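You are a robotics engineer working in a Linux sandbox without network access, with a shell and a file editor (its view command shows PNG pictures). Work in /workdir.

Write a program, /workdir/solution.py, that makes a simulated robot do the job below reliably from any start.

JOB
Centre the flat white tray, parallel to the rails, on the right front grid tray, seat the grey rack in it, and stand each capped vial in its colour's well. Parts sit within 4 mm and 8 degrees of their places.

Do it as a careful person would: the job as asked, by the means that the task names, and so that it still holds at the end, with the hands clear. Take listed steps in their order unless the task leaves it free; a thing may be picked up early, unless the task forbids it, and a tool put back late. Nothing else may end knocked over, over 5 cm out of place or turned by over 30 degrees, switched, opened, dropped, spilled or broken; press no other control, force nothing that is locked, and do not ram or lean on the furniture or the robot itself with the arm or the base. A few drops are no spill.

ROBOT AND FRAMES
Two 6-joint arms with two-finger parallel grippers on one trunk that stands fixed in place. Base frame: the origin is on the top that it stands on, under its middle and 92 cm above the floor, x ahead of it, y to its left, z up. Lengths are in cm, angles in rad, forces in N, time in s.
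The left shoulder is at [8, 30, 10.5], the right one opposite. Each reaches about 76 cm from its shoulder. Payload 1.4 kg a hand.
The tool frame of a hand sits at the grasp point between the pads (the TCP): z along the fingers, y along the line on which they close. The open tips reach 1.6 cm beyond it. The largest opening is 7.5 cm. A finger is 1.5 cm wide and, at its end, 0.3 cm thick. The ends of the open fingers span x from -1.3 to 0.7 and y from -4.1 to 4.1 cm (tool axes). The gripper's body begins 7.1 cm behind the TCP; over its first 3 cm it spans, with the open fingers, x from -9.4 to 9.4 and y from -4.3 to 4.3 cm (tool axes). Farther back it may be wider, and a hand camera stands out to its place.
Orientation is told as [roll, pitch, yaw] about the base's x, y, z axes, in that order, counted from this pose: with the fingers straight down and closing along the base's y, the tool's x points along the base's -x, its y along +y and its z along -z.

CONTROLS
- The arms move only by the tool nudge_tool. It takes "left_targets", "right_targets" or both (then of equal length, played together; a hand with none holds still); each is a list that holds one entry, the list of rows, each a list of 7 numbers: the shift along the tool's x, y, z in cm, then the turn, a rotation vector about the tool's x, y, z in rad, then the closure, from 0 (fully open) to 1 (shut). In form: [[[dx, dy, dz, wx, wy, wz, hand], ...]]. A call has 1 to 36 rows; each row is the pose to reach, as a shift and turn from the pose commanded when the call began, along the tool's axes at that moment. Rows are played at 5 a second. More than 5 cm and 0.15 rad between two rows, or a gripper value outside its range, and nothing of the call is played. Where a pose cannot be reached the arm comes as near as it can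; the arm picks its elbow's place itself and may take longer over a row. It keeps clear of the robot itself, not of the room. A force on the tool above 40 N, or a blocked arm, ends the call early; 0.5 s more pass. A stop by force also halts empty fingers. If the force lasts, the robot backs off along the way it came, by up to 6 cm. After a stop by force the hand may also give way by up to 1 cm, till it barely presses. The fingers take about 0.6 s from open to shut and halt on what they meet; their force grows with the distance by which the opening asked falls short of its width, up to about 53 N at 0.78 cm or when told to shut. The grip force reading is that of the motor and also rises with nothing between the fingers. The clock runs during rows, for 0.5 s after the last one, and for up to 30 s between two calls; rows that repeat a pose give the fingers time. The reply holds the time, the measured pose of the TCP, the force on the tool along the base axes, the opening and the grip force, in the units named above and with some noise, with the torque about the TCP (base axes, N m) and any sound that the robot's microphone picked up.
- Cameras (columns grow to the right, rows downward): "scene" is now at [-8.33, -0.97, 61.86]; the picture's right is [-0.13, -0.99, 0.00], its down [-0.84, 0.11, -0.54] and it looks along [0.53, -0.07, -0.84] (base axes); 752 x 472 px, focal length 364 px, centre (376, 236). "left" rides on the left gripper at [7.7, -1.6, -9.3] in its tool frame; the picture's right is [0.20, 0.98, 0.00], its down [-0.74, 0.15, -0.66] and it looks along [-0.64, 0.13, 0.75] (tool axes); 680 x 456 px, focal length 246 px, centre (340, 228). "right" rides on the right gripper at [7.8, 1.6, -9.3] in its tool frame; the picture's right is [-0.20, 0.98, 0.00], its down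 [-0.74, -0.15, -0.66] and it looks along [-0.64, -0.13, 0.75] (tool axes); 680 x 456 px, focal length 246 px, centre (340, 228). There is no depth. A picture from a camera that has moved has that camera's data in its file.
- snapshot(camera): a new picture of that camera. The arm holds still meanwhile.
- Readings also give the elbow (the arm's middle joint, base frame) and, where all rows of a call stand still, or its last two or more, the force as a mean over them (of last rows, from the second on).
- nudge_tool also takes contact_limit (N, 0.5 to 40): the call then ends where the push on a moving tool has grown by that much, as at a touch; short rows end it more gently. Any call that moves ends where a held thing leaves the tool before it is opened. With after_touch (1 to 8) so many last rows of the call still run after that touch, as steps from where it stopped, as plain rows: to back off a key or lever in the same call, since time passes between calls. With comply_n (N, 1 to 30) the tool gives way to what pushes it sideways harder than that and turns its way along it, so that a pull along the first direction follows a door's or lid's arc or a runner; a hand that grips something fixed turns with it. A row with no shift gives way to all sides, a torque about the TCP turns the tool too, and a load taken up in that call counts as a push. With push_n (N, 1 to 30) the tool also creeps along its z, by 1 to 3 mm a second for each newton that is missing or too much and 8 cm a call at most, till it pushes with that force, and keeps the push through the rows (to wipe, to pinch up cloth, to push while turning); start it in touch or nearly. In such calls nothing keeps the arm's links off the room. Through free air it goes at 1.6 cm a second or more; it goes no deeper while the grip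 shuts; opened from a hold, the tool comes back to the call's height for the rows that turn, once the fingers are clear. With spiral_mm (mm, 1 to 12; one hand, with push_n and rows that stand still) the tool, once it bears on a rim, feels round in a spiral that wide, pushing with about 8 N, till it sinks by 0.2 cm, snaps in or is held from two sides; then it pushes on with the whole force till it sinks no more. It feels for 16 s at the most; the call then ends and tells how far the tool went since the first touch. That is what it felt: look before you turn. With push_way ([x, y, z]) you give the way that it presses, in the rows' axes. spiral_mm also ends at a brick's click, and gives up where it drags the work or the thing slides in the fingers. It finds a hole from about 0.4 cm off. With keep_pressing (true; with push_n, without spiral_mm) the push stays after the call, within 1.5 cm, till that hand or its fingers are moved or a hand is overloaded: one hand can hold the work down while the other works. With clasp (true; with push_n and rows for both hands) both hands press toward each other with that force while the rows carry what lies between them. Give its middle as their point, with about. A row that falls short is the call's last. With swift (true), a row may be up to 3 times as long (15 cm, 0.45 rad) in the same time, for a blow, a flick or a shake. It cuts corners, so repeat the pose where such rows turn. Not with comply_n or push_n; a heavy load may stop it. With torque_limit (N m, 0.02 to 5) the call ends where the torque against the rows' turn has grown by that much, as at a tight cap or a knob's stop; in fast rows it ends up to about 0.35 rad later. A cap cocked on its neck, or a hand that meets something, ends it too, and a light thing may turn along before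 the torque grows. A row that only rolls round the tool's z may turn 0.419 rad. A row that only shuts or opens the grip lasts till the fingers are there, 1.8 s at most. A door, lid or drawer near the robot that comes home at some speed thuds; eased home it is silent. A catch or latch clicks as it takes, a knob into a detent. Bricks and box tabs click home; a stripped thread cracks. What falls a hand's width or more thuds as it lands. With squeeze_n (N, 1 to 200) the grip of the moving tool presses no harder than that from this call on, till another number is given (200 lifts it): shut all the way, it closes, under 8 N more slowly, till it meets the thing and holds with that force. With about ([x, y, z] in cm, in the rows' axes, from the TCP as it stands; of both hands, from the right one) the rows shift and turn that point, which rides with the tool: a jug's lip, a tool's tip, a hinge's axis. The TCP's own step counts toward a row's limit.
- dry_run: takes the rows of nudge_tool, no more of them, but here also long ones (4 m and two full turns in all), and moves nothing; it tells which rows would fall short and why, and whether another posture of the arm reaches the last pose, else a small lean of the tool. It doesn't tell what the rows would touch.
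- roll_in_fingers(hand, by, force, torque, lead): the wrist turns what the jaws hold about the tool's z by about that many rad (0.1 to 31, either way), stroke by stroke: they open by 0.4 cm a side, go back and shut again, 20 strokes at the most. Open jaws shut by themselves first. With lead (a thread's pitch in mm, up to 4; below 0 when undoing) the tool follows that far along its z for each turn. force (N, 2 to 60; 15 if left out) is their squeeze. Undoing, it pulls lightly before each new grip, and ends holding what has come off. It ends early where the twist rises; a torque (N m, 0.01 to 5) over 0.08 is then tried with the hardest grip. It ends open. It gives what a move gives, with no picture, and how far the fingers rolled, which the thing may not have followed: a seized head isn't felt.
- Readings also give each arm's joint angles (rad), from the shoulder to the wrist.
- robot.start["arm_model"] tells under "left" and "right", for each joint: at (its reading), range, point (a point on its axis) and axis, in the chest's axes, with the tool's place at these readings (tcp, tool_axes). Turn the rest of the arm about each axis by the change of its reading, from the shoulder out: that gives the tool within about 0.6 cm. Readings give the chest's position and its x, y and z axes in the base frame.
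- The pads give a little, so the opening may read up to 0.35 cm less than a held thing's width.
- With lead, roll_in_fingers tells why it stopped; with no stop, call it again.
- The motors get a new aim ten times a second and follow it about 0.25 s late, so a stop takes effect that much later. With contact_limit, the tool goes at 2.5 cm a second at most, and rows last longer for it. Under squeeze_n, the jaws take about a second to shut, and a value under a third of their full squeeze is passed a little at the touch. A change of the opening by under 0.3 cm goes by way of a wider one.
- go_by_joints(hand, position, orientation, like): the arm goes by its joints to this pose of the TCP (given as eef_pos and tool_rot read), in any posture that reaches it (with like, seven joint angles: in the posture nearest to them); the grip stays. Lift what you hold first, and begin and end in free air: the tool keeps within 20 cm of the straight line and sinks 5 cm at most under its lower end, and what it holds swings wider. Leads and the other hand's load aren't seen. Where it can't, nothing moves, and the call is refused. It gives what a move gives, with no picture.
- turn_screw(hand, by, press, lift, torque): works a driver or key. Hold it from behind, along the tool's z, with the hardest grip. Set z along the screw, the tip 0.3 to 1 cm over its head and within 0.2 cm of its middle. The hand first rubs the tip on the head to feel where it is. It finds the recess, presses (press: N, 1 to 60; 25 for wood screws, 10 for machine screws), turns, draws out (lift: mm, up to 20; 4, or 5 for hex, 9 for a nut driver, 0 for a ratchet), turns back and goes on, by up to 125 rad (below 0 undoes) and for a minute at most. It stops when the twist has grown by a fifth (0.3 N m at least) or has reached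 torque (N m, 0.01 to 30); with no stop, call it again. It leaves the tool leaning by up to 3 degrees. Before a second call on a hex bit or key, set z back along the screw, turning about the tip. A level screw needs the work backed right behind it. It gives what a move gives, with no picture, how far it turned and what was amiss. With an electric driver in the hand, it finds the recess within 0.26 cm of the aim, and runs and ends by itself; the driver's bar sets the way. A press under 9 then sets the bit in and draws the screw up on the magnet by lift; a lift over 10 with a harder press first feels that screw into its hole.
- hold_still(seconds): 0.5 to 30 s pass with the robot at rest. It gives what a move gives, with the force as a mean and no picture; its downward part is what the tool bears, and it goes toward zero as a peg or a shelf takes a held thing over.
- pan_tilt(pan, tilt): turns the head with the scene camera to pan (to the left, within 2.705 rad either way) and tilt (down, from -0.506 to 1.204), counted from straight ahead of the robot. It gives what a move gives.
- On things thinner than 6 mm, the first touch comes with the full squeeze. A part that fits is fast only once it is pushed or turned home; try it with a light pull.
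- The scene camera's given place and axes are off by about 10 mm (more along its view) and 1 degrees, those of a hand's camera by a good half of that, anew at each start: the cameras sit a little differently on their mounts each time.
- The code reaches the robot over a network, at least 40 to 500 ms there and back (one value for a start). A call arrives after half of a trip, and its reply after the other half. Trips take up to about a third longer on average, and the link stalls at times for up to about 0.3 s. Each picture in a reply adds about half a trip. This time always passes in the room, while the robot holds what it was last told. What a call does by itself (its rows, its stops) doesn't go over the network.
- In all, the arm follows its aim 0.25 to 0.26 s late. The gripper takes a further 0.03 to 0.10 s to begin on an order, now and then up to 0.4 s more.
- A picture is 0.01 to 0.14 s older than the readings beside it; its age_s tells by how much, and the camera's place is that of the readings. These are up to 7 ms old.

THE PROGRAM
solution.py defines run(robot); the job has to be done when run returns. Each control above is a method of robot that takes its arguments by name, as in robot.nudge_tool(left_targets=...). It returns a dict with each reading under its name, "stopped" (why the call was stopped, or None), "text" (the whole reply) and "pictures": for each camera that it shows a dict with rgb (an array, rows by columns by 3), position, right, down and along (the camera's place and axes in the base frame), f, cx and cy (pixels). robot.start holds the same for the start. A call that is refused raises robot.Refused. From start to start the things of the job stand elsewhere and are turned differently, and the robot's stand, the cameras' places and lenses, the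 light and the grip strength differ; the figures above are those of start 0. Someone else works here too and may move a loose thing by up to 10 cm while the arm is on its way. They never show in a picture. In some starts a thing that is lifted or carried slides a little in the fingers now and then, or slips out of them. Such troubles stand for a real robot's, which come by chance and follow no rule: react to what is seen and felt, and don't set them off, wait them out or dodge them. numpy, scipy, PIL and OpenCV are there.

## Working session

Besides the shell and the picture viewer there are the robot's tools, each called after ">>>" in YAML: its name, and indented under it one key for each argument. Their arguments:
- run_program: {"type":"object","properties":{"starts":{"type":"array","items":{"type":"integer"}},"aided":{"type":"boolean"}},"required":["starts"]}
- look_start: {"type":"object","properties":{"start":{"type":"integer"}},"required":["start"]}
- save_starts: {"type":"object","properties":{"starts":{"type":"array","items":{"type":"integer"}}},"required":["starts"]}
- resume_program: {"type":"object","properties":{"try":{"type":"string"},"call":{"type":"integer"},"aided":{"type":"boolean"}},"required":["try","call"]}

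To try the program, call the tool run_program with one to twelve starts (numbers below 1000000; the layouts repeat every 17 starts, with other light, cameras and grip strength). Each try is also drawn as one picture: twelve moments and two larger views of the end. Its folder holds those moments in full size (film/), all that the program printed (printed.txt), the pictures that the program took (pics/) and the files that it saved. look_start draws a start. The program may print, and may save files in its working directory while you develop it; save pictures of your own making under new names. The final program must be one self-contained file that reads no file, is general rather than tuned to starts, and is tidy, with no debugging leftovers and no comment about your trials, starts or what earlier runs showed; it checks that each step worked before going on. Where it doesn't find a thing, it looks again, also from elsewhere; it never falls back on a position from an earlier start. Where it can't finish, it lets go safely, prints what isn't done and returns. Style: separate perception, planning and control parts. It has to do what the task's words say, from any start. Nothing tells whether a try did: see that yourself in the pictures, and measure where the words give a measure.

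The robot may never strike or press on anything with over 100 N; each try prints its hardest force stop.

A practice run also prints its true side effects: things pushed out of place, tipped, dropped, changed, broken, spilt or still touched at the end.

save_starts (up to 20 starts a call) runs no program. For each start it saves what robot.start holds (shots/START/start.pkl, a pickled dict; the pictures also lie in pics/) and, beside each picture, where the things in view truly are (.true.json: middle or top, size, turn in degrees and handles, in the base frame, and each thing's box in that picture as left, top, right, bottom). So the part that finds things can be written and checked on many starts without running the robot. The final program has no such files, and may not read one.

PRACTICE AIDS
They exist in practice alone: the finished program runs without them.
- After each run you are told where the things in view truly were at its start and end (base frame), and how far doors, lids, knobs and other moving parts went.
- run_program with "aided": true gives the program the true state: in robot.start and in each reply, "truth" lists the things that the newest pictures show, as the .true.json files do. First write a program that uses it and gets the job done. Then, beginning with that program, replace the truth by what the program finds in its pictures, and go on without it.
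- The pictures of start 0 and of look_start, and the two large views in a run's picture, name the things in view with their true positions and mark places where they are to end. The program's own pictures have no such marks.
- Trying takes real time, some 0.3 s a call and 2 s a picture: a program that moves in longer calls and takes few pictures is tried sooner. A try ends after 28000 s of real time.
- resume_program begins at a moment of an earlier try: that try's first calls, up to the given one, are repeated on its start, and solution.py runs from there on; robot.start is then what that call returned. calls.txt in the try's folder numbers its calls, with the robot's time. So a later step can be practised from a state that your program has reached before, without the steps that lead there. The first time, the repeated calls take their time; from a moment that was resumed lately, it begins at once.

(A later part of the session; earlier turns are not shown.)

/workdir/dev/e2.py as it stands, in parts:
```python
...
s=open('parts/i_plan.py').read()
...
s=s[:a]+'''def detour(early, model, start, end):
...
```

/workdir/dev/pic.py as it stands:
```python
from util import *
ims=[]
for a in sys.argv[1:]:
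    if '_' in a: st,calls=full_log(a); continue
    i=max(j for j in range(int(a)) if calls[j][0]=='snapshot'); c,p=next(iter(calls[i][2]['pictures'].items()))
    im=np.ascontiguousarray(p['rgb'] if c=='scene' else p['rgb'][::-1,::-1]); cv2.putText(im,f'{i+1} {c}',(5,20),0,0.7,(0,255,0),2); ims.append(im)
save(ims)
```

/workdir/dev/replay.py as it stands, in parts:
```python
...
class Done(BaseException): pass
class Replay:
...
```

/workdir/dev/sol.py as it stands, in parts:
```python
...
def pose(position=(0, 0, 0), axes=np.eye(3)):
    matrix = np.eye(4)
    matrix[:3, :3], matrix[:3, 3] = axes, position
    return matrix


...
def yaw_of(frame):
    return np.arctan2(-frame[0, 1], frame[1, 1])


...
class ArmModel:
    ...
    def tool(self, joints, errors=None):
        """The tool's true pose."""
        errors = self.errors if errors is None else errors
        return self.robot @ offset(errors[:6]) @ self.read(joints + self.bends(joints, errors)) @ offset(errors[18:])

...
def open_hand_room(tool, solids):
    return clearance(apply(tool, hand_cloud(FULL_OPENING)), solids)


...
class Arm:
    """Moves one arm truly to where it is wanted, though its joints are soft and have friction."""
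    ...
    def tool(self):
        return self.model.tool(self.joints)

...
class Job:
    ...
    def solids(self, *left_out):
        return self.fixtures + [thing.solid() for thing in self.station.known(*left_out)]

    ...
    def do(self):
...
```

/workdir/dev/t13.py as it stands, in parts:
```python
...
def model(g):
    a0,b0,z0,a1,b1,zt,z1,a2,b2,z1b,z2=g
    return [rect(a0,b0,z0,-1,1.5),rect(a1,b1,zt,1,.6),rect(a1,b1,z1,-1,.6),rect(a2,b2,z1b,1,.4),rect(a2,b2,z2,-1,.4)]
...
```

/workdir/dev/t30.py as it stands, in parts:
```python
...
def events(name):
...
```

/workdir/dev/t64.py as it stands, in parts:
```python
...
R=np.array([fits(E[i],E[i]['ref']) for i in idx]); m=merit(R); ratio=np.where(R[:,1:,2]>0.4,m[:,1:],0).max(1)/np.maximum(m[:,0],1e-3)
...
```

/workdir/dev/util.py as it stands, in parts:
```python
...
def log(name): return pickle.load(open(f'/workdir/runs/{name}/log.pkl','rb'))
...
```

```bash
cd /workdir/runs; grep -nE "white|grey|====|----|!!!!" 028_start121/trace.txt | grep -v "track True grey" | cut -d: -f2- | cut -c1-170 | sed -n 1,90p
```

```text
65 search white tray
85 pick right white tray -90/0 [-3.67 0. ] 0.0 1.6 ====
88 locate True white [ -0.43 -29.08 -0.1 -0.13 0. 0.06] (78, 0.8) T [ -0.3 -29.4] z0.9 f0.0 y0 t0
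95 track True white [ -0.26 -29.08 -0.18 -0.14 0.16 -0.05] (82, 0.62) T [ -0.3 -29.4] z0.9 f0.0 y0 t0
100 track True white [ -0.2 -29.08 -0.2 -0.18 0.34 -0.03] (72, 0.54) T [ -0.3 -29.4] z0.9 f0.0 y0 t0
102 follow_held white [ -0.36 -29.08 -0.24 0.11 0.89 -0.09] (79, 0.61) T [ -0.4 -29.4] z0.9 f0.0 y0 t0
109 follow_held white [ -0.52 -29.08 2.53 0.25 1.33 -0.15] (77, 0.6) T [ -0.6 -29.5] z3.6 f2.7 y0 t1
113 follow_held white [-0.28 -0.08 5.23 0.01 1. 0.04] (74, 0.57) T [-0.2 -0.7] z6.2 f5.3 y0 t0
114 follow_held white [-0.28 -0.08 5.23 -0.01 1. 0.03] (74, 0.57) T [-0.2 -0.7] z6.2 f5.3 y0 t0
117 follow_held white [-0.03 -0.06 3.33 -0.11 0.11 -0.28] (77, 0.59) T [ 0. -0.7] z4.4 f3.4 y0 t1
138 locate True white [ 0.03 -0.25 2.75 0.04 -0.45 0.16] (345, 0.97) T [ 0.1 -0.2] z3.7 f2.8 y0 t0
138 judge white tray False
139 pick right white tray -90/0 [-3.67 0. ] 0.0 2.4 ====
142 locate True white [-0.06 -0.2 2.63 -0.14 -0.3 0.08] (105, 0.86) T [ 0.1 -0.2] z3.7 f2.8 y0 t0
145 track True white [-0.02 -0.2 2.6 -0.1 -0.22 0.14] (94, 0.71) T [ 0.1 -0.2] z3.7 f2.8 y0 t0
150 track True white [ 0.06 -0.2 2.6 -0.14 -0.14 0.14] (75, 0.56) T [ 0.1 -0.2] z3.7 f2.8 y0 t0
152 follow_held white [-0.02 -0.04 2.56 -0.84 0.58 -0.26] (78, 0.59) T [ 0. -0.2] z3.7 f2.8 y0 t0
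159 follow_held white [-0.06 -0.07 5.45 -0.9 0.73 -0.23] (74, 0.55) T [-0.1 -0.2] z6.5 f5.5 y0 t0
163 follow_held white [-0.05 -0.15 5.2 -0.27 0.02 0.07] (75, 0.56) T [-0.1 -0.3] z6.3 f5.3 y0 t1
164 follow_held white [-0.05 -0.15 5.2 -0.23 -0.01 0.07] (76, 0.57) T [-0.1 -0.3] z6.3 f5.3 y0 t1
167 follow_held white [ 0.1 0.14 3.59 0.25 -0.16 -0.12] (77, 0.58) T [ 0.1 -0.1] z4.7 f3.5 y0 t1
187 locate True white [-0.1 -0.43 2.74 0.1 -0.44 0.25] (345, 0.97) T [-0.1 -0.4] z3.7 f2.8 y0 t0
187 judge white tray False
188 pick right white tray -90/0 [-3.67 0. ] 0.0 2.4 ====
191 locate True white [-0.24 -0.3 2.61 -0.08 -0.29 0.16] (100, 0.83) T [-0.1 -0.4] z3.7 f2.8 y0 t0
198 track True white [-0.17 -0.3 2.61 -0.15 -0.21 0.2 ] (93, 0.7) T [-0.1 -0.4] z3.7 f2.8 y0 t0
203 track True white [-0.07 -0.3 2.61 -0.18 -0.13 0.15] (74, 0.56) T [-0.1 -0.4] z3.7 f2.8 y0 t0
205 follow_held white [-0.17 -0.21 2.57 -0.52 0.54 -0.09] (74, 0.57) T [-0.2 -0.3] z3.7 f2.8 y0 t0
214 follow_held white [ 0.05 -0.12 5.81 -0.56 0.29 -0.04] (68, 0.52) T [ 0.1 -0.3] z6.9 f5.9 y0 t0
218 follow_held white [-0.21 -0.17 5.21 -0.08 0.13 -0.04] (66, 0.5) T [-0.2 -0.4] z6.3 f5.3 y0 t1
219 follow_held white [-0.21 -0.18 5.21 -0.12 0.11 -0.06] (67, 0.51) T [-0.2 -0.4] z6.3 f5.3 y0 t1
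222 follow_held white [-0.03 0.32 3.32 -0.18 0.03 -0.06] (70, 0.53) T [-0.1 0.1] z4.4 f3.5 y0 t1
242 locate True white [-0.14 -0.03 2.74 0.03 -0.47 -0.13] (342, 0.96) T [-0.1 0. ] z3.7 f2.8 y0 t0
242 judge white tray True
244 pick right grey rack -73/10 [ 0. -0.14] 0.0 0.7 ====
247 locate True grey [-25.8 -13.5 0.17 0.23 0.04 16.73] (286, 1.0) T [-25.6 -13.6] z1.2 f0.0 y17 t0
257 follow_held grey [-25.51 -13.5 0.12 0.21 0.33 16.66] (246, 0.99) T [-25.6 -13.6] z1.2 f0.0 y17 t0
262 follow_held grey [-25.46 -13.76 2.68 -0.49 0.63 16.4 ] (248, 1.0) T [-25.4 -13.8] z3.7 f2.4 y16 t1
266 follow_held grey [-0.36 -0.09 6.4 -0.14 -0.16 -0.21] (248, 1.0) T [-0.4 -0.4] z7.5 f6.2 y0 t1
267 follow_held grey [-0.36 -0.09 6.4 -0.13 -0.15 -0.21] (248, 1.0) T [-0.4 -0.4] z7.5 f6.2 y0 t1
270 follow_held grey [-0.09 0.32 4.36 0.26 0.24 -0.23] (248, 1.0) T [-0.1 0. ] z5.5 f4.3 y0 t0
287 follow_held grey [-0.42 -0.28 4.45 -1.21 0.09 -0.47] (246, 0.99) T [-0.5 -0.5] z5.6 f4.0 y-1 t2
290 follow_held grey [-0.25 -0.08 4.38 -0.09 -0.28 -0.1 ] (248, 1.0) T [-0.3 -0.4] z5.5 f4.2 y0 t1
301 follow_held grey [-0.6 -0.25 4.43 -1.33 0.39 -0.38] (243, 1.0) T [-0.7 -0.5] z5.6 f4.0 y0 t2
306 follow_held grey [-0.06 0.42 4.6 0.5 -0.1 -0. ] (244, 1.0) T [-0.1 0.2] z5.7 f4.5 y0 t0
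319 locate True white [-0.24 -0.03 2.77 -0.02 -0.77 -0.36] (110, 0.85) T [-0.2 0. ] z3.7 f2.8 y0 t0
319 judge white tray True
319 locate True grey [-0.14 0.09 3.35 0. -0.11 -0.21] (336, 1.0) T [-0.1 0.1] z4.5 f3.3 y0 t0
319 judge grey rack True
323 pick left red vial 0/-20 [-0.27 0. ] 0.0 0.2 ====
375 pick right orange vial 0/-30 [-0.4 0. ] 0.0 0.7 ====
424 pick right yellow vial 60/-30 [-0.2 -0.35] 0.0 0.4 ====
469 pick right green vial 90/-30 [-0. -0.4] 0.0 0.4 ====
525 pick right blue vial 0/-30 [-0.4 0. ] 0.0 0.4 ====
569 pick right purple vial 0/-30 [-0.4 0. ] 0.0 0.4 ====
634 pick right purple vial 75/-31 [-0.4 0. ] 0.0 0.4 ====
662 track False grey [ 0.26 0.73 3.12 1.14 0.52 -2.71] (74, 0.57) T [-0.2 0.3] z4.5 f3.3 y-1 t0
662 locate True grey [-0.2 0.2 3.27 0.2 -0.01 -0.68] (130, 0.96) T [-0.2 0.3] z4.5 f3.3 y-1 t0
681 locate True white [-0.24 -0.02 2.79 -0.06 -0.92 -0.43] (103, 0.94) T [-0.2 0. ] z3.7 f2.8 y0 t0
681 judge white tray True
681 locate True grey [-0.27 0.21 3.37 0.02 -0.22 -0.53] (230, 1.0) T [-0.2 0.3] z4.5 f3.3 y-1 t0
681 judge grey rack True
```

```bash
cd /workdir/runs; grep -vE "reach|fit grid|allows" 028_start124/trace.txt | awk '$1<470' | cut -c1-170 | sed -n 1,130p
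```

```text
35 learn [0.6 0.7 1.3 1. 2.1 2. 1.2 0.5 0.8] [-1.65 0.16 0.19] [-0.1 -1.3 0.1 0.4 0.9 0.4 -3.3 1.6 -1.8]
35 learn [0.7 0.6 0.9 1. 2.2 2. 1. 0.5 0.8] [-1.62 0.14 0.12] [-0.1 -1.3 0. 0.5 0.8 0.3 -3.2 1.6 -1.8]
65 learn [0.9 2.6 2. 1.1 1.3 1. 2.8 0.9 1.1] [-2.99 0.84 -0.14] [-0.1 -1.3 -0.7 0.3 1. -0.6 -6.2 0.2 -2.4]
65 learn [0.9 2.5 1.6 1.2 1.4 0.9 2.5 1. 1.1] [-3.01 0.81 -0.06] [-0. -1.3 -0.6 0.3 0.9 -0.4 -6.4 0.2 -2.4]
65 search white tray
72 pick right white tray -90/-1 [-3.67 0. ] 0.0 1.4 ====
75 locate True white [ -0.33 -29.23 0. 0. 0.05 -0.14] (97, 0.77) T [ -0.3 -29.4] z0.9 f0.0 y0 t0
80 track True white [ -0.31 -29.23 -0.01 0.01 0.13 -0.15] (91, 0.67) T [ -0.3 -29.4] z0.9 f0.0 y0 t0
84 lower True [-0.12 0.09 0.07] z 2.04 [0.3, 0.7, 1.4]
85 track True white [ -0.3 -29.23 -0.05 0.08 0.19 -0.15] (65, 0.57) T [ -0.3 -29.4] z0.9 f0.0 y0 t0
86 grasp 2.11
87 follow_held white [ -0.39 -29.22 -0.06 0.44 0.47 -0.15] (74, 0.56) T [ -0.4 -29.4] z0.9 f0.0 y0 t0
94 follow_held white [ -0.51 -29.22 2.63 0.51 1. -0.03] (76, 0.58) T [ -0.6 -29.5] z3.6 f2.6 y0 t1
98 follow_held white [-0.4 0.01 5.46 0.25 0.35 -0.25] (76, 0.58) T [-0.3 -0.4] z6.4 f5.5 y0 t0
98 carry -90/0
99 follow_held white [-0.4 0.01 5.46 0.24 0.34 -0.26] (77, 0.59) T [-0.3 -0.4] z6.4 f5.5 y0 t0
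102 follow_held white [-0.13 0.14 3.18 0.23 0.54 0.23] (79, 0.6) T [-0.1 -0.3] z4.1 f3.2 y0 t0
108 lower True [0.03 0.09 0.16] z 5.03 [-2.9, -0.5, -3.1]
110 lower True [0.05 0.08 0.19] z 4.83 [-1.1, 0.0, -2.8]
119 locate True white [ 0.01 -0.22 2.75 0.27 -0.42 0.45] (347, 0.97) T [ 0.1 -0.1] z3.7 f2.8 y0 t0
119 judge white tray False
120 pick right white tray -90/0 [-3.67 0. ] 0.0 2.1 ====
123 locate True white [-0.03 -0.09 2.71 0.07 -0.28 0.23] (106, 0.83) T [ 0.1 -0.1] z3.7 f2.8 y0 t0
126 track True white [ 0.01 -0.09 2.71 -0.08 -0.21 0.09] (97, 0.72) T [ 0.1 -0.1] z3.7 f2.8 y0 t0
130 lower True [-0.05 0.05 0.12] z 4.75 [0.0, -0.8, 1.8]
131 track True white [ 0.04 -0.09 2.68 0.02 -0.09 -0.04] (65, 0.57) T [ 0. -0.1] z3.7 f2.8 y0 t0
132 grasp 2.09
133 follow_held white [ 0.05 -0.13 2.66 -0.03 0.26 -0.05] (81, 0.6) T [ 0. -0.1] z3.7 f2.8 y0 t0
142 follow_held white [-0.02 -0.12 5.72 0.01 0.29 0.17] (76, 0.56) T [ 0. -0.3] z6.7 f5.8 y0 t0
146 follow_held white [-0.01 0.16 5.3 0. 0.07 0.23] (67, 0.49) T [-0.1 0.1] z6.3 f5.3 y0 t0
146 carry -89/0
147 follow_held white [-0.03 0.12 5.3 -1.02 0.04 0.01] (75, 0.56) T [-0.1 0. ] z6.3 f5.3 y0 t0
150 follow_held white [ 0.04 0.07 3.49 0.27 -0.3 -0.22] (75, 0.55) T [0. 0.] z4.5 f3.3 y0 t1
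154 lower True [ 0.02 -0.02 0.1 ] z 5.12 [-2.0, -0.7, -3.7]
158 lower True [0.09 0.01 0.14] z 4.92 [0.3, 0.2, 0.2]
166 locate True white [ 0.07 0.04 2.74 0.22 -0.45 0.7 ] (341, 0.96) T [0.1 0.1] z3.7 f2.8 y0 t0
166 judge white tray True
168 pick right grey rack 90/-30 [-0. 10.6] 0.0 6.6 ====
171 locate True grey [-30.92 -8.73 0.08 -0.5 -0.13 -0.08] (119, 1.0) T [-31.1 -8.5] z1.2 f0.0 y0 t0
174 track True grey [-30.98 -8.61 0.1 -0.47 -0.21 0.11] (143, 1.0) T [-31.1 -8.5] z1.2 f0.0 y0 t0
178 lower True [0.05 0.05 0.03] z 2.76 [1.2, 1.4, 0.1]
179 track True grey [-30.98 -8.56 0.06 -0.42 -0.3 -0.06] (157, 0.99) T [-31.1 -8.5] z1.2 f0.0 y0 t0
180 grasp 4.7
181 follow_held grey [-30.97 -8.54 0.08 -0.35 -0.34 0.01] (158, 1.0) T [-31.1 -8.5] z1.2 f0.0 y0 t0
186 follow_held grey [-31.08 -8.57 2.8 0.1 -0.33 0.25] (158, 1.0) T [-31.1 -8.5] z3.9 f2.6 y0 t0
191 follow_held grey [ 0.06 0.17 6.41 0.84 -0.57 0.76] (158, 1.0) T [-0.3 0.1] z7.4 f6.1 y1 t1
191 carry 91/-30
192 follow_held grey [ 0.06 0.17 6.41 0.85 -0.58 0.75] (158, 1.0) T [-0.3 0.1] z7.4 f6.1 y1 t1
195 follow_held grey [ 0.27 0.27 4.44 0.96 -0.35 -0.05] (158, 1.0) T [0. 0.2] z5.6 f4.2 y0 t1
201 lower True [-0.13 -0.06 0.03] z 6.19 [2.5, 1.4, 1.6]
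203 lower True [-0.03 -0.04 0.25] z 5.99 [0.5, -0.3, -0.5]
210 locate False white [ 0.07 0.04 2.74 0.22 -0.45 0.7 ] (341, 0.96) T [-1. -0.9] z3.7 f2.8 y6 t0
210 judge white tray False
210 locate True grey [-1.24 -1.19 3.34 0.01 -0.09 5.79] (336, 1.0) T [-1.2 -1.2] z4.5 f3.3 y6 t0
210 judge grey rack False
210 search white tray
239 !!!! Setback: no hand can take it from where it is
239 search grey rack
256 !!!! Setback: no hand can take it from where it is
256 search grey rack
272 !!!! Setback: no hand can take it from where it is
272 !!!! Setback: no hand can take it from where it is
272 search white tray
274 !!!! Setback: no hand can take it from where it is
274 !!!! Setback: no hand can take it from where it is
274 search white tray
295 pick right grey rack 96/-20 [-0. 2.23] 0.0 2.3 ====
299 locate True grey [-1.18 -1.15 3.36 0.25 -0.05 5.73] (224, 1.0) T [-1.2 -1.2] z4.5 f3.3 y6 t0
304 track True grey [-1.11 -1.23 3.33 0.27 -0.01 5.63] (244, 1.0) T [-1.2 -1.2] z4.5 f3.3 y6 t0
308 lower True [-0.03 0.02 0.03] z 6.09 [0.3, -0.4, 0.8]
309 track True grey [-1.12 -1.26 3.32 0.41 -0. 5.48] (251, 1.0) T [-1.2 -1.2] z4.5 f3.3 y6 t0
310 grasp 4.65
311 follow_held grey [-1.13 -1.27 3.31 0.41 0.04 5.5 ] (251, 1.0) T [-1.2 -1.1] z4.5 f3.3 y6 t0
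318 follow_held grey [-1.04 -1.3 6.02 0.48 0.14 5.37] (251, 1.0) T [-1.1 -1.3] z7.2 f5.9 y5 t0
318 set_down [-28.5 -11.9 0. 0. 0. 0. ] ----
322 follow_held grey [-28.48 -11.7 2. 7.87 0.17 0.55] (248, 1.0) T [-28.4 -11.8] z3.1 f0.0 y1 t8 SLID
326 follow_held grey [-28.47 -11.66 2.37 0.76 0.22 0.01] (248, 1.0) T [-28.4 -11.6] z3.5 f2.0 y0 t1
326 carry 90/-12
329 follow_held grey [-28.62 -11.86 0.72 0.17 0.26 0.12] (248, 1.0) T [-28.6 -11.8] z1.8 f0.5 y0 t1
335 lower True [-0.14 -0.02 0.32] z 3.03 [-1.9, -1.3, 7.6]
341 pick right white tray -89/19 [ 3.67 -0.27] 0.0 2.0 ====
345 locate True white [-1.19 0.19 2.84 -0.1 0.02 5.77] (43, 0.73) T [-1.1 -0.9] z3.7 f2.8 y6 t0
345 !!!! Setback: things had moved when the hand came
348 search white tray
353 pick right white tray -84/0 [-3.67 0. ] 0.0 1.4 ====
357 locate True white [-1.22 -0.73 2.76 -0.16 -0.21 5.82] (100, 0.8) T [-1.1 -0.9] z3.7 f2.8 y6 t0
360 track True white [-1.17 -0.72 2.74 -0.07 -0.12 5.87] (85, 0.65) T [-1.1 -0.9] z3.7 f2.8 y6 t0
364 lower True [ 0.03 -0. 0.12] z 4.78 [-1.0, -0.1, 0.9]
365 track True white [-1.12 -0.72 2.72 0. 0.02 5.58] (61, 0.53) T [-1.1 -0.9] z3.7 f2.8 y6 t0
366 grasp 2.13
367 follow_held white [-1.07 -0.89 2.7 0.07 0.3 5.5 ] (61, 0.45) T [-1.1 -0.9] z3.7 f2.8 y6 t0
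376 follow_held white [-0.84 -0.84 6.05 0.09 -0.28 5.57] (70, 0.51) T [-0.8 -0.9] z7.0 f6.0 y6 t1
379 follow_held white [-0.05 -0.06 5.02 0.02 0.53 -0.26] (79, 0.58) T [-0.1 -0.2] z6.0 f5.0 y0 t0
379 carry -90/0
380 follow_held white [-0.05 -0.06 5.01 0.03 0.57 -0.29] (76, 0.56) T [-0.1 -0.2] z6.0 f5.0 y0 t0
383 follow_held white [-0.02 0.18 3.61 0.58 -0.27 0. ] (71, 0.52) T [0. 0.1] z4.6 f3.6 y0 t1
387 lower True [ 0.01 -0.01 0.12] z 5.1 [-0.8, -0.4, -3.1]
389 lower True [0.08 0.1 0.09] z 4.9 [0.5, -0.3, -1.0]
397 locate True white [ 0.01 0.1 2.74 0.02 -0.44 0.47] (341, 0.96) T [0.1 0.2] z3.7 f2.8 y0 t0
397 judge white tray True
404 pick right grey rack 90/-20 [-0. -0.27] -0.7000000000000002 2.4 ====
408 locate True grey [-28.81 -12.06 0.11 -0.03 0.17 -0.3 ] (256, 1.0) T [-28.7 -11.9] z1.2 f0.0 y0 t0
411 track True grey [-28.78 -12.06 0.15 0.02 0.14 -0.3 ] (274, 1.0) T [-28.7 -11.9] z1.2 f0.0 y0 t0
415 lower True [-0.09 0.01 0.06] z 2.9 [0.7, 0.1, -0.1]
416 track True grey [-28.77 -11.99 0.17 0.08 0.08 -0.23] (280, 0.99) T [-28.7 -11.9] z1.2 f0.0 y0 t0
417 grasp 4.69
418 follow_held grey [-28.25 -11.99 0.18 0.09 0.04 -0.3 ] (277, 0.97) T [-28.1 -11.9] z1.2 f0.0 y0 t0
425 follow_held grey [-28.14 -11.96 3.28 0.1 -0.02 -0.46] (275, 0.96) T [-28. -11.9] z4.3 f3.1 y-1 t0
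429 follow_held grey [ 0.12 -0.18 5.9 0.21 -0.39 0.3 ] (282, 0.99) T [ 0. -0.2] z7.0 f5.8 y0 t0 SLID
429 carry 90/-20
430 follow_held grey [ 0.12 -0.18 5.91 0.21 -0.38 0.3 ] (279, 0.98) T [ 0. -0.2] z7.0 f5.7 y0 t0
433 follow_held grey [ 0.16 0.03 4.28 0.08 -0.35 0.4 ] (273, 0.97) T [0.1 0. ] z5.4 f4.1 y0 t0 SLID
442 follow_held grey [ 0.13 0.26 4.41 0.19 -0.31 0.65] (279, 1.0) T [0.1 0.3] z5.5 f4.3 y1 t0
448 lower True [-0.05 0.07 0.09] z 6.99 [0.3, 1.0, -2.4]
454 lower True [0. 0.09 0.26] z 6.79 [0.3, -0.1, 2.6]
461 locate True white [ 0.02 0.12 2.76 -0. -0.7 0.44] (110, 0.85) T [0.1 0.2] z3.7 f2.8 y0 t0
461 judge white tray True
461 locate True grey [ 0.05 0.17 3.34 0.08 -0.51 0.78] (336, 1.0) T [0.1 0.2] z4.5 f3.3 y1 t0
461 judge grey rack True
465 pick left red vial -165/-30 [0.39 0.1 ] 0.0 0.4 ====
469 locate True red [-33.61 14.6 -0.04 0.13 0.24 0.05] (84, 0.88) T [-33.4 14.5] z2.6 f0.0 y69 t0
```

```bash
cd /workdir/dev; cat > t70.py <<'E'
from util import *
st,calls=log(glob.glob('/workdir/runs/'+sys.argv[1]+'*')[0].split('/')[-1]); h=sys.argv[2]
for i in range(int(sys.argv[3]),int(sys.argv[4])):
    n,kw,r=calls[i]
    if n=='dry_run': print(i+1,n,[k for k in r if 'short' in k]); continue
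    T={t['name'].split()[0].split('-')[0]:t for t in r.get('truth') or []}
    print(i+1,n,r['time'],r[h+'_eef_pos'],r[h+'_tool_rot'],r[h+'_width'],r[h+'_wrist_force'],[(k,T[k]['centre'],T[k]['yaw'],T[k]['tilt']) for k in sys.argv[5:] if k in T])
    if n=='nudge_tool': R=np.array(kw[h+'_targets'][0]); print('    ',len(R),R[0],R[-1])
E
python3 t70.py 028_start124 right 194 211 flat grey; python3 pic.py 028_start124 195 210; sed -n '/^569/,/^681/p' ../runs/028_start121/trace.txt | cut -c1-170
```

```text
569 pick right purple vial 0/-30 [-0.4 0. ] 0.0 0.4 ====
573 locate True purple [-27.58 20.22 -0.07 0.07 -0.35 0.01] (78, 0.83) T [-27.6 20.4] z2.6 f0.0 y-27 t0
581 reach 0.12 [ 0.03 -0.08 0.18]
582 track True purple [-27.58 20.43 -0. 0.02 -0.47 -0.01] (82, 0.87) T [-27.6 20.4] z2.6 f0.0 y-27 t0
586 lower True [ 0.02 -0.03 -0.01] z 3.79 [0.1, -0.9, -0.1]
587 track True purple [-27.59 20.59 0.02 -0.01 -0.86 -0.01] (73, 0.78) T [-27.6 20.4] z2.6 f0.0 y-27 t0
588 grasp 2.29
589 follow_held purple [-27.57 20.41 0.02 -0.01 -1.3 -0.01] (57, 0.76) T [-27.6 20.2] z2.6 f0.0 y-26 t0
593 reach 0.3 [ 0.04 -0.03 -0.05]
594 follow_held purple [-27.52 20.38 2.98 0.01 -1.54 -0.14] (60, 0.8) T [-27.5 20.4] z5.6 f2.9 y-26 t0
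599 follow_held purple [ -0.35 -11.45 7.82 0.12 0.4 74.85] (58, 0.77) T [ -0.3 -11.4] z10.5 f7.9 y49 t2
599 carry 75/-29
600 follow_held purple [ -0.35 -11.45 7.82 0.15 0.36 74.85] (58, 0.77) T [ -0.3 -11.4] z10.5 f7.9 y49 t2
600 track True grey [-0.17 0.23 3.25 0.43 0.01 -0.23] (141, 0.99) T [-0.1 0.2] z4.5 f3.3 y0 t0
604 reach 0.15 [ 0. 0.1 -0.08]
605 follow_held purple [ -0.19 -10.94 6.07 0.18 -0.24 74.9 ] (54, 0.72) T [ -0.3 -11. ] z8.8 f6.1 y49 t1
605 track True grey [-0.05 0.4 3.24 0.61 0.23 -0.36] (117, 0.98) T [-0.1 0.2] z4.5 f3.3 y0 t0
617 reach 0.08 [-0.05 0.07 -0.1 ]
621 lower True [-0.01 -0.12 -0.12] z 8.35 [-1.2, -0.3, -0.8]
627 lower True [-0.07 -0.05 0.3 ] z 7.45 [0.3, -0.7, 4.6]
632 track True grey [ 0.11 0.62 3.04 1.11 0.49 -1.1 ] (89, 0.86) T [-0.2 0.3] z4.5 f3.3 y0 t0
632 locate True purple [ -0.18 -11.03 4.01 0.37 -0.87 74.61] (45, 0.85) T [ -0.2 -10.9] z6.7 f4.1 y49 t0
632 judge purple vial False
634 pick right purple vial 75/-31 [-0.4 0. ] 0.0 0.4 ====
637 locate True purple [ -0.27 -10.85 4.03 0.35 -0.82 74.61] (47, 0.89) T [ -0.2 -10.9] z6.7 f4.1 y49 t0
641 reach 0.12 [-0. 0.04 -0.01]
642 track True purple [ -0.24 -10.93 4. 0.37 -0.89 74.6 ] (38, 0.72) T [ -0.2 -10.9] z6.7 f4.1 y49 t0
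646 lower True [-0.03 0.07 -0.27] z 7.78 [-2.7, 0.5, -0.4]
647 track True purple [ -0.07 -10.96 4. 0.53 -1.02 74.62] (48, 0.91) T [ -0.2 -10.9] z6.7 f4.1 y49 t0
648 grasp 2.32
649 follow_held purple [ -0.24 -10.92 4. 0.53 -1.02 74.62] ('none', (34, 0.61)) T [ -0.4 -10.9] z6.8 f4.1 y48 t2
653 reach 0.3 [-0.05 -0.02 -0.52]
654 follow_held purple [ -0.34 -10.94 6.5 1.01 -0.32 74.79] (51, 0.67) T [ -0.4 -11. ] z9.2 f6.6 y48 t1
658 follow_held purple [ 0.11 -10.68 7.68 0.94 -0.08 73.76] (51, 0.67) T [ 0.1 -10.7] z10.4 f7.7 y47 t1
658 carry 74/-30
659 follow_held purple [ 0.11 -10.69 7.68 0.91 -0.03 73.76] (51, 0.67) T [ 0.1 -10.7] z10.4 f7.7 y47 t1
659 track True grey [ 0.26 0.73 3.12 1.14 0.52 -2.71] (74, 0.57) T [-0.2 0.3] z4.5 f3.3 y-1 t0
661 reach 0.15 [0.02 0.07 0.06]
662 follow_held purple [ 0.25 -10.37 5.82 1.61 -0.78 72.26] (51, 0.67) T [ 0.2 -10.4] z8.5 f5.9 y46 t0
662 track False grey [ 0.26 0.73 3.12 1.14 0.52 -2.71] (74, 0.57) T [-0.2 0.3] z4.5 f3.3 y-1 t0
662 locate True grey [-0.2 0.2 3.27 0.2 -0.01 -0.68] (130, 0.96) T [-0.2 0.3] z4.5 f3.3 y-1 t0
666 reach 0.08 [ 0.02 0.02 -0. ]
670 lower True [ 0.04 -0. -0.27] z 8.38 [1.5, 0.4, 1.2]
672 lower True [0.06 0.01 0.2 ] z 7.48 [1.9, 0.5, 0.3]
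677 track True grey [-0.26 0.19 3.29 0.29 -0.08 -0.65] (137, 0.98) T [-0.2 0.3] z4.5 f3.3 y-1 t0
677 locate True purple [ -0.46 -11.21 4.07 0.09 -0.28 74.44] (46, 0.87) T [ -0.4 -11.1] z6.7 f4.1 y48 t0
677 judge purple vial True
681 fit grid [-0.23 -0.12 -0.11 -0.11 0.17 0.03]Traceback (most recent call last):
  File "/workdir/dev/t70.py", line 7, in <module>
    print(i+1,n,r['time'],r[h+'_eef_pos'],r[h+'_tool_rot'],r[h+'_width'],r[h+'_wrist_force'],[(k,T[k]['centre'],T[k]['yaw'],T[k]['tilt']) for k in sys.argv[5:] if k in T])
                ~^^^^^^^^
KeyError: 'time'
```

View /workdir/pics/a.png

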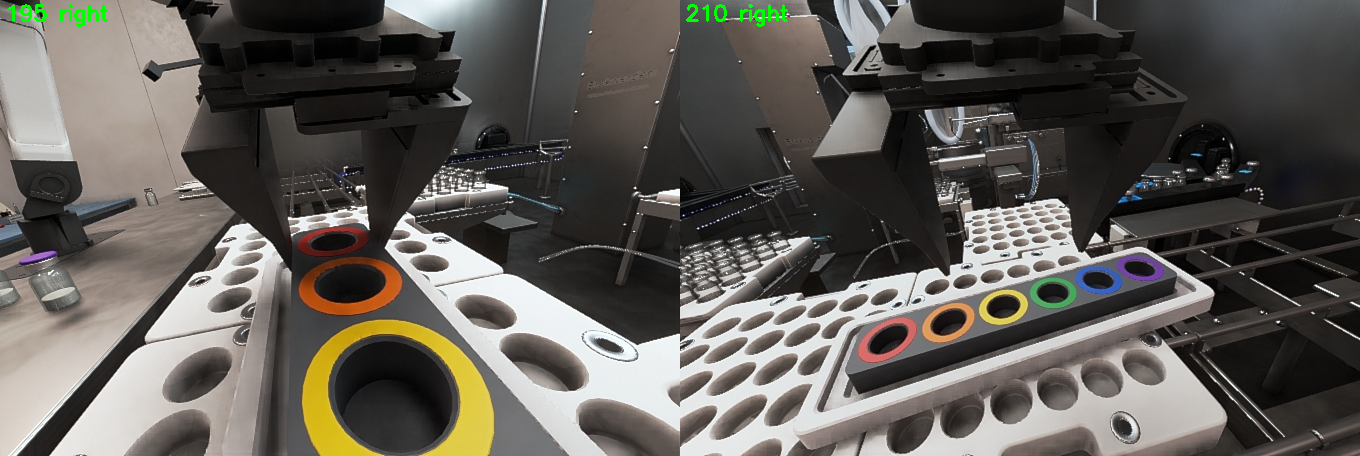

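```bash
cd /workdir/dev; sed -i "s/    if n=='dry_run'/    if n=='snapshot': print(i+1,n); continue\n    if n=='dry_run'/" t70.py; python3 t70.py 028_start124 right 194 211 flat grey; cat parts/h_model.py
```

```text
195 snapshot
196 dry_run []
197 nudge_tool 333.1 [47.0, -3.22, 6.85] [0.143, -0.478, 1.489] 4.7 [-0.9, -1.3, -3.2] [('flat', [46.7, -12.5, 3.7], -90.0, 0), ('grey', [46.7, -12.6, 5.4], -89.0, 0)]
     10 [-0.01 -0.   -0.01 -0.   -0.    0.    1.  ] [ 0.1   0.03 -0.06 -0.    0.01 -0.01  1.  ]
198 dry_run []
199 nudge_tool 335.1 [46.96, -3.19, 6.35] [0.14, -0.48, 1.49] 4.7 [2.5, 0.4, -0.7] [('flat', [46.7, -12.5, 3.7], -90.0, 0), ('grey', [46.8, -12.5, 5.0], -89.0, 1)]
     7 [ 0.01 -0.    0.03 -0.   -0.   -0.    1.  ] [ 0.47 -0.12  0.93  0.    0.    0.    1.  ]
200 dry_run []
201 nudge_tool 336.3 [46.86, -3.29, 5.87] [0.143, -0.475, 1.489] 4.7 [2.5, 1.4, 1.6] [('flat', [46.7, -12.5, 3.7], -90.0, 0), ('grey', [46.7, -12.6, 4.5], -89.0, 0)]
     3 [ 0.28 -0.15  0.65  0.   -0.   -0.    1.  ] [ 0.18 -0.05  0.36  0.    0.   -0.    1.  ]
202 dry_run []
203 nudge_tool 338.0 [46.96, -3.27, 5.88] [0.143, -0.475, 1.487] 4.7 [0.5, -0.3, -0.5] [('flat', [46.7, -12.5, 3.7], -90.0, 0), ('grey', [46.7, -12.6, 4.5], -89.0, 0)]
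     5 [-0.13  0.18 -0.41 -0.    0.   -0.    1.  ] [-0.09  0.02 -0.18 -0.   -0.    0.    1.  ]
204 nudge_tool 338.9 [46.98, -3.32, 5.89] [0.145, -0.475, 1.485] 4.7 [-1.3, -0.6, -1.0] [('flat', [46.7, -12.5, 3.7], -90.0, 0), ('grey', [46.7, -12.6, 4.5], -89.0, 0)]
     2 [ 0.12  0.17  0.32 -0.02 -0.01  0.01  1.  ] [ 0.12  0.17  0.32 -0.02 -0.01  0.01  1.  ]
205 nudge_tool 340.3 [47.01, -3.32, 5.89] [0.143, -0.477, 1.485] 5.96 [-2.2, -1.5, -0.4] [('flat', [46.7, -12.5, 3.7], -90.0, 0), ('grey', [46.6, -12.6, 4.5], -89.0, 0)]
     3 [0.  0.  0.  0.  0.  0.  0.2] [0.  0.  0.  0.  0.  0.  0.2]
206 dry_run []
207 nudge_tool 342.6 [47.31, -3.21, 8.21] [0.143, -0.476, 1.487] 5.96 [1.1, 1.1, 0.7] [('flat', [46.7, -12.5, 3.7], -90.0, 0), ('grey', [46.6, -12.6, 4.5], -89.0, 0)]
     8 [ 0.04 -0.05 -0.04  0.   -0.    0.    0.2 ] [-1.23  0.28 -2.52  0.   -0.    0.    0.2 ]
208 dry_run []
209 nudge_tool 350.5 [40.96, -13.77, 13.29] [-0.015, -0.323, -0.03] 7.47 [0.1, 0.2, 0.0] [('flat', [45.6, -13.5, 3.7], -84.0, 0), ('grey', [45.4, -13.8, 4.5], -84.0, 0)]
     35 [ 0.09 -0.33  0.46 -0.    0.   -0.    0.  ] [ 7.58  6.42 -8.34  0.73  0.04  1.41  0.  ]
210 snapshot
211 dry_run []
# ======================================================================================================
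# Planning
# ======================================================================================================

class ArmModel:
    """An arm's kinematics: as its motors read it in the robot's frame, and as it truly lies in the station.

    The two differ by the errors: the base's pose, the joints' offsets, their sag under weight, the tool's pose.
    """

    ERROR_SPREAD = np.r_[2.2, 2.2, 0.7, 0.02, 0.02, 0.03, 0.03, 0.03, 0.04, 0.06, 0.06, 0.06,
                         loose(3e-4, 7e-4), loose(0.12, 0.007)]
    ERROR_LEFT = loose(0.07, 0.003)
    KEPT_FROM_STOPS = np.array([0.035, 0.035, 0, 0.035, 0.435, 0.085])
    ELBOW_RANGE = (0.55, 2.7)

    def __init__(self, given, chest):
        self.used = length(np.array(given["axis"])) > 0.5
        self.home, ends, points, axes = (np.array(given[key])[self.used] for key in ("at", "range", "point", "axis"))
        self.points, self.axes = points + chest, unit(axes)
        self.home_tool = pose(np.add(given["tcp"], chest), true_axes(given["tool_axes"]))
        self.stops = ends[:, 0] + 0.01, ends[:, 1] - 0.01
        self.lowest, self.highest = ends[:, 0] + self.KEPT_FROM_STOPS, ends[:, 1] - self.KEPT_FROM_STOPS
        self.lowest[2], self.highest[2] = self.ELBOW_RANGE
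        self.robot = np.eye(4)
        self.errors = np.zeros(len(self.ERROR_SPREAD))

    def margins(self, joints):
        return np.minimum(joints - self.lowest, self.highest - joints)

    def chain(self, joints):
        """The tool's pose as read, and a point on each joint's axis and that axis, all in the robot's frame."""
        frame, points, axes = np.eye(4), [], []
        for point, axis, angle in zip(self.points, self.axes, joints - self.home):
            points.append(apply(frame, point))
            axes.append(frame[:3, :3] @ axis)
            rotation = turn(angle * axis)
            frame = frame @ pose(point - rotation @ point, rotation)
        return frame @ self.home_tool, np.array(points), np.array(axes)

    def read(self, joints):
        return self.chain(joints)[0]

    def bends(self, joints, errors):
        """By how much each joint truly stands beyond its reading."""
        tool, points, axes = self.chain(joints)
        levers = (np.cross(UP, apply(tool, GRIPPER_CENTRE) - points) * axes).sum(1)
        return errors[6:12] + errors[12:18] * levers

    def tool(self, joints, errors=None):
        """The tool's true pose."""
        errors = self.errors if errors is None else errors
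        return self.robot @ offset(errors[:6]) @ self.read(joints + self.bends(joints, errors)) @ offset(errors[18:])

    def joints_reading(self, read, joints, lowest=-np.inf, highest=np.inf):
        """The joint angles near the given ones that come closest to this pose as read."""
        weights = loose(1.0, 6.0)
        for _ in range(14):
            tool, points, axes = self.chain(joints)
            slopes = np.c_[np.cross(axes, tool[:3, 3] - points), axes] * weights
            wanted = change_between(tool, read) * weights
            for _ in range(2):
                step = np.linalg.solve(slopes @ slopes.T + 0.01 * np.eye(6), slopes @ wanted)
                slopes[(joints <= lowest) & (step < 0) | (joints >= highest) & (step > 0)] = 0
            joints = np.clip(joints + step / max(1, abs(step).max() / 0.5), lowest, highest)
            if abs(step).max() < 2e-4:
                break
        return joints

    def nearest_joints(self, tool, near=None):
        """The joint angles within the limits that truly bring the tool closest to this pose."""
        read = inverse(self.robot @ offset(self.errors[:6])) @ tool @ inverse(offset(self.errors[18:]))
        if near is None:
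            x, y, _ = apply(read, WRIST_POINT) - self.points[0]
            bearing = np.arctan2(y, x)
            near = self.home + self.axes[:, 2] * (bearing, 0, 0, 0, 0, wrapped(yaw_of(read) - bearing))
        for _ in range(2):
            bends = self.bends(near, self.errors)
            near = self.joints_reading(read, near + bends, self.lowest + bends, self.highest + bends) - bends
        return near

    def joints_for(self, tool, near=None):
        """The joint angles that truly bring the tool to this pose, or None where it is out of reach."""
        joints = self.nearest_joints(tool, near)
        return joints if gap(self.tool(joints), tool) < 0.05 else None

    def learn(self, sightings):
        """Fit the errors to (joints, true tool pose, its covariance). Returns each one's miss in units of noise."""
        scales = [np.linalg.inv(np.linalg.cholesky(doubt + np.diag(self.ERROR_LEFT ** 2))) for _, _, doubt in sightings]

        def residuals(errors):
            return np.array([scale @ change_between(self.tool(joints, errors), tool)
                             for (joints, tool, _), scale in zip(sightings, scales)])

        trust = np.full((len(sightings), 1), 0.1)
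        for scale in (30, 15, 8, 4, 3, 3):
            self.errors, _ = solve(lambda x: (trust * residuals(x)).ravel(), self.errors, self.ERROR_SPREAD, 2, 4.0)
            trust = 1 / np.hypot(1, length(residuals(self.errors))[:, None] / scale)
        return length(residuals(self.errors))
```

```bash
cd /workdir/dev; cat replay.py | head -40; cat > t71.py <<'E'
from replay import *
import sol
R=Replay('028_start124'); job=Job(R)
of=Arm.play
def play(s,aims,**k):
    if R.n in (208,):
        print('aim',s.aim,'joints',s.joints,'bias',s.bias, 'rack',job.station.rack.pose[:3,3],job.station.rack.lost)
        for a in aims:
            T=s.model.tool(a); print(a,T[:3,3],round(np.degrees(yaw_of(T))),round(open_hand_room(T,job.solids()),2))
        raise Done('x')
    return of(s,aims,**k)
Arm.play=play
try: job.do()
except Done as e: print(e)
E
python3 t71.py
```

```text
"""replay.py RUN [call numbers to draw]: re-run the job's code on recorded replies; keeps every fit in fits.pkl"""
from util import *
import sol,traceback
class Done(BaseException): pass
class Replay:
    class Refused(Exception): pass
    def __init__(s,name): s.start,s.log=full_log(name); s.n=0; s.truth={}
    def __getattr__(s,name):
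        def call(**kw):
            if s.n>=len(s.log): raise Done('end')
            n,k,r=s.log[s.n]
            if n!=name: raise Done(f'diverged at {s.n}: {name} for {n}')
            s.n+=1
            if isinstance(r,str): raise s.Refused(r)
            for t in r.get('truth') or []: s.truth[t['name'].split()[0].split('-')[0]]=t
            return r
        return call
def replay(name):
    import importlib.util
    src=open(sorted(glob.glob(f'/workdir/runs/{name}*'))[0]+'/solution.py').read().split('# ---- development only')[0]
    ns={'__name__':'old'}; exec(src,ns); R=Replay(name); fits=[]
    for c in('Tray','Rack','Vial'):
        def w(c=c,f=ns[c].fit):
            def g(s,view,belief,bodies=(),*a,**k):
                r=f(s,view,belief,bodies,*a,**k); i=max(j for j in range(R.n) if R.log[j][0]=='snapshot'); cam=R.log[i][1]['camera']; arm=getattr(job,cam) if cam!='scene' else None
                fits.append(dict(call=R.n,name=s.name,file=R.log[i][2]['pictures'][cam]['file'],pic={k:v for k,v in R.log[i][2]['pictures'][cam].items() if k!='rgb'},camera=view.camera.copy(),belief=tuple(belief),bodies=bodies,pose=r.pose,share=r.share,
                  tool=arm and arm.tool,width=arm and arm.width,held=bool(arm and arm.load is s),truth=dict(R.truth),hand=cam)); return r
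            return g
        ns[c].fit=w()
    moves=[]; fo=ns['Arm'].follow
    def follow(s,path,settling=False,**k):
        q0,b=s.joints,s.bias; fo(s,path,settling,**k); tool,points,axes=s.model.chain(s.joints)
        moves.append(dict(call=R.n,hand=s.hand,q0=q0,want=path[-1],bias=b,q=s.joints,settling=settling,by=sys._getframe(1).f_code.co_name,load=s.load and s.load.name,n=len(path),
            lever=(np.cross(UP, apply(tool, GRIPPER_CENTRE) - points) * axes).sum(1),J=np.cross(axes,tool[:3,3]-points)))
    ns['Arm'].follow=follow
    try: job=ns['Job'](R); ns['print']=lambda *a: None; job.do()
    except Done as e: print(e)
    except Exception as e: print('ended',repr(e))
    pickle.dump(moves,open(f'/workdir/dev/moves_{name}.pkl','wb')); pickle.dump(fits,open(f'/workdir/dev/fits_{name}.pkl','wb')); return fits
def fits_of(name):
aim [ 0.49  0.94  0.6   1.46  1.09 -1.  ] joints [ 0.49  0.96  0.58  1.46  1.09 -1.  ] bias [0. 0. 0. 0. 0. 0.] rack [0.34 0.03 3.39] False
[ 0.49  0.96  0.58  1.46  1.09 -1.  ] [ 0.52 10.74  8.56] 91 1.46
[ 0.49  0.99  0.54  1.49  1.09 -1.  ] [ 0.37 10.65  8.39] 91 1.54
[ 0.49  0.94  0.54  1.49  1.09 -0.98] [ 0.32 10.68 10.74] 90 3.34
[ 0.49  0.94  0.54  1.49  1.09 -0.98] [ 0.32 10.68 10.74] 90 3.34
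[ 0.49  0.93  0.59  1.45  1.11 -0.97] [ 0.65 10.57 10.13] 89 2.61
[ 0.48  0.89  0.65  1.41  1.12 -0.95] [ 0.72 10.06 10.21] 87 2.67
[ 0.48  0.85  0.73  1.36  1.13 -0.9 ] [ 0.57  9.69 10.35] 85 2.84
[ 0.47  0.8   0.82  1.3   1.15 -0.84] [ 0.36  9.19 10.52] 81 3.07
[ 0.47  0.74  0.91  1.24  1.18 -0.77] [ 0.08  8.61 10.74] 77 3.36
[ 0.47  0.69  0.99  1.19  1.21 -0.69] [-0.25  7.95 10.99] 72 3.61
[ 0.46  0.63  1.07  1.14  1.25 -0.6 ] [-0.64  7.23 11.26] 67 3.8
[ 0.46  0.58  1.14  1.09  1.29 -0.51] [-1.09  6.49 11.56] 61 4.08
[ 0.46  0.53  1.21  1.06  1.34 -0.41] [-1.57  5.74 11.87] 55 4.39
[ 0.46  0.49  1.26  1.03  1.39 -0.3 ] [-2.07  4.98 12.19] 48 4.71
[ 0.46  0.45  1.31  1.01  1.44 -0.2 ] [-2.59  4.24 12.51] 42 5.03
[ 0.46  0.42  1.34  1.01  1.49 -0.1 ] [-3.11  3.53 12.83] 35 5.34
[0.46 0.39 1.37 1.04 1.54 0.  ] [-4.23  2.53 12.93] 29 5.44
[0.46 0.37 1.39 1.05 1.59 0.1 ] [-4.7   1.89 13.23] 23 5.85
[0.46 0.35 1.4  1.07 1.63 0.19] [-5.13  1.3  13.51] 17 6.32
[0.46 0.33 1.41 1.08 1.66 0.27] [-5.51  0.76 13.77] 12 6.82
[0.46 0.32 1.41 1.1  1.69 0.34] [-5.83  0.3  13.99] 7 7.29
[0.45 0.32 1.41 1.12 1.72 0.39] [-6.09 -0.09 14.17] 4 7.67
[0.45 0.31 1.42 1.13 1.74 0.44] [-6.28 -0.39 14.31] 1 7.91
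[0.45 0.31 1.41 1.14 1.75 0.47] [-6.4  -0.57 14.4 ] -1 7.99
[0.45 0.31 1.41 1.15 1.75 0.47] [-6.44 -0.64 14.43] -1 8.02
[0.45 0.31 1.41 1.15 1.75 0.47] [-6.44 -0.64 14.43] -1 8.02
[0.45 0.31 1.41 1.15 1.75 0.47] [-6.44 -0.64 14.43] -1 8.02
[0.44 0.29 1.38 1.16 1.72 0.44] [-6.14 -0.43 16.  ] 1 9.33
[0.44 0.29 1.38 1.16 1.72 0.44] [-6.14 -0.43 16.  ] 1 9.33
[0.46 0.34 1.41 1.12 1.74 0.47] [-5.85  0.01 13.46] 0 6.91
[0.46 0.34 1.41 1.12 1.75 0.47] [-5.87  0.08 13.28] -1 6.74
[0.46 0.34 1.41 1.12 1.75 0.47] [-5.88  0.14 13.15] -1 6.62
[0.46 0.34 1.41 1.12 1.75 0.47] [-5.88  0.16 13.1 ] -1 6.57
[0.46 0.34 1.41 1.12 1.75 0.47] [-5.88  0.16 13.1 ] -1 6.57
[0.46 0.32 1.4  1.13 1.74 0.46] [-5.98  0.   14.15] 0 7.63
x
```

```bash
cd /workdir/dev; ls ev_* | tr '\n' ' '; sed -n '40,80p' replay.py; sed -n '/def levelled/,/^$/p;/def gap/,/^$/p;/def change_between/,/^$/p;/def moved/,/^$/p' parts/c_geom.py; (timeout 500 python3 -c "
from t30 import *
for n in ('028_start121','028_start124'): print(len(events(n)))" &  timeout 500 python3 -c "
from t30 import *
print(len(events('028_start125')))"; wait)
```

```text
ev_017_start28.pkl ev_018_start17.pkl ev_018_start22.pkl ev_018_start23.pkl ev_018_start26.pkl ev_018_start27.pkl ev_018_start29.pkl ev_021_start28.pkl ev_021_start35.pkl ev_021_start37.pkl ev_021_start40.pkl ev_023_start28.pkl ev_024_start41.pkl ev_024_start42.pkl ev_024_start47.pkl ev_024_start50.pkl ev_024_start52.pkl ev_024_start62.pkl ev_025_start107.pkl ev_025_start108.pkl ev_025_start109.pkl ev_025_start110.pkl ev_025_start111.pkl ev_025_start112.pkl ev_025_start113.pkl ev_025_start114.pkl ev_025_start115.pkl ev_025_start116.pkl ev_025_start117.pkl ev_025_start118.pkl def fits_of(name):
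    try: return pickle.load(open(f'/workdir/dev/fits_{name}.pkl','rb'))
    except FileNotFoundError: return replay(name)
def view_of(f):
    v=View(dict(f['pic'],rgb=np.array(Image.open(f['file']).convert('RGB')))); v.camera=f['camera']
    if f['tool'] is not None:
        v.set_gripper([apply(f['tool'],hull) for hull in gripper_hulls(f['width'])])
    return v
def overlay(f,P=None,v=None):
    v=v or view_of(f); P=f.get('pose',f['args'][0]) if P is None else P; im=v.rgb.copy(); im[cv2.Canny(v.covered*255,50,50)>0]=(0,200,255); eye=apply(inverse(P),v.eye)
    m=tray_outline(eye) if 'tray' in f['name'] else np.concatenate([circles(list(WELLS.values()),r,24) for r in RING_RADII]) if 'rack' in f['name'] else np.concatenate([rims(d,eye,24)[0] for d in (CAP,CAKE)])
    dots(im,v.project(apply(P,m[:,0])),(255,0,255)); im=np.ascontiguousarray(np.clip(im[::-1,::-1] if f['hand']!='scene' else im,0,255)); cv2.putText(im,str(f['call']),(5,20),0,0.7,(0,255,0),2); return im
if __name__=='__main__':
    F=fits_of(sys.argv[1]); save([overlay([f for f in F if f['call']==int(c)][-1]) for c in sys.argv[2:]])
def moved(frame, change):
    """The frame shifted by change[:3] and turned about its own origin by change[3:], along the outer axes."""
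    return pose(frame[:3, 3] + change[:3], turn(change[3:]) @ frame[:3, :3])

def change_between(start, end):
    return np.r_[end[:3, 3] - start[:3, 3], turn_vector(end[:3, :3] @ start[:3, :3].T)]

def gap(start, end, lever=8.0):
    """How far two poses lie apart; their turn counts as seen at the end of a lever."""
    change = change_between(start, end)
    return max(length(change[:3]), lever * length(change[3:]))

def levelled(frame):
    """The level frame at a frame's origin, told in that frame."""
    return inverse(frame) @ flat_pose(*frame[:3, 3], yaw_of(frame))

end
203
177
end
180
```

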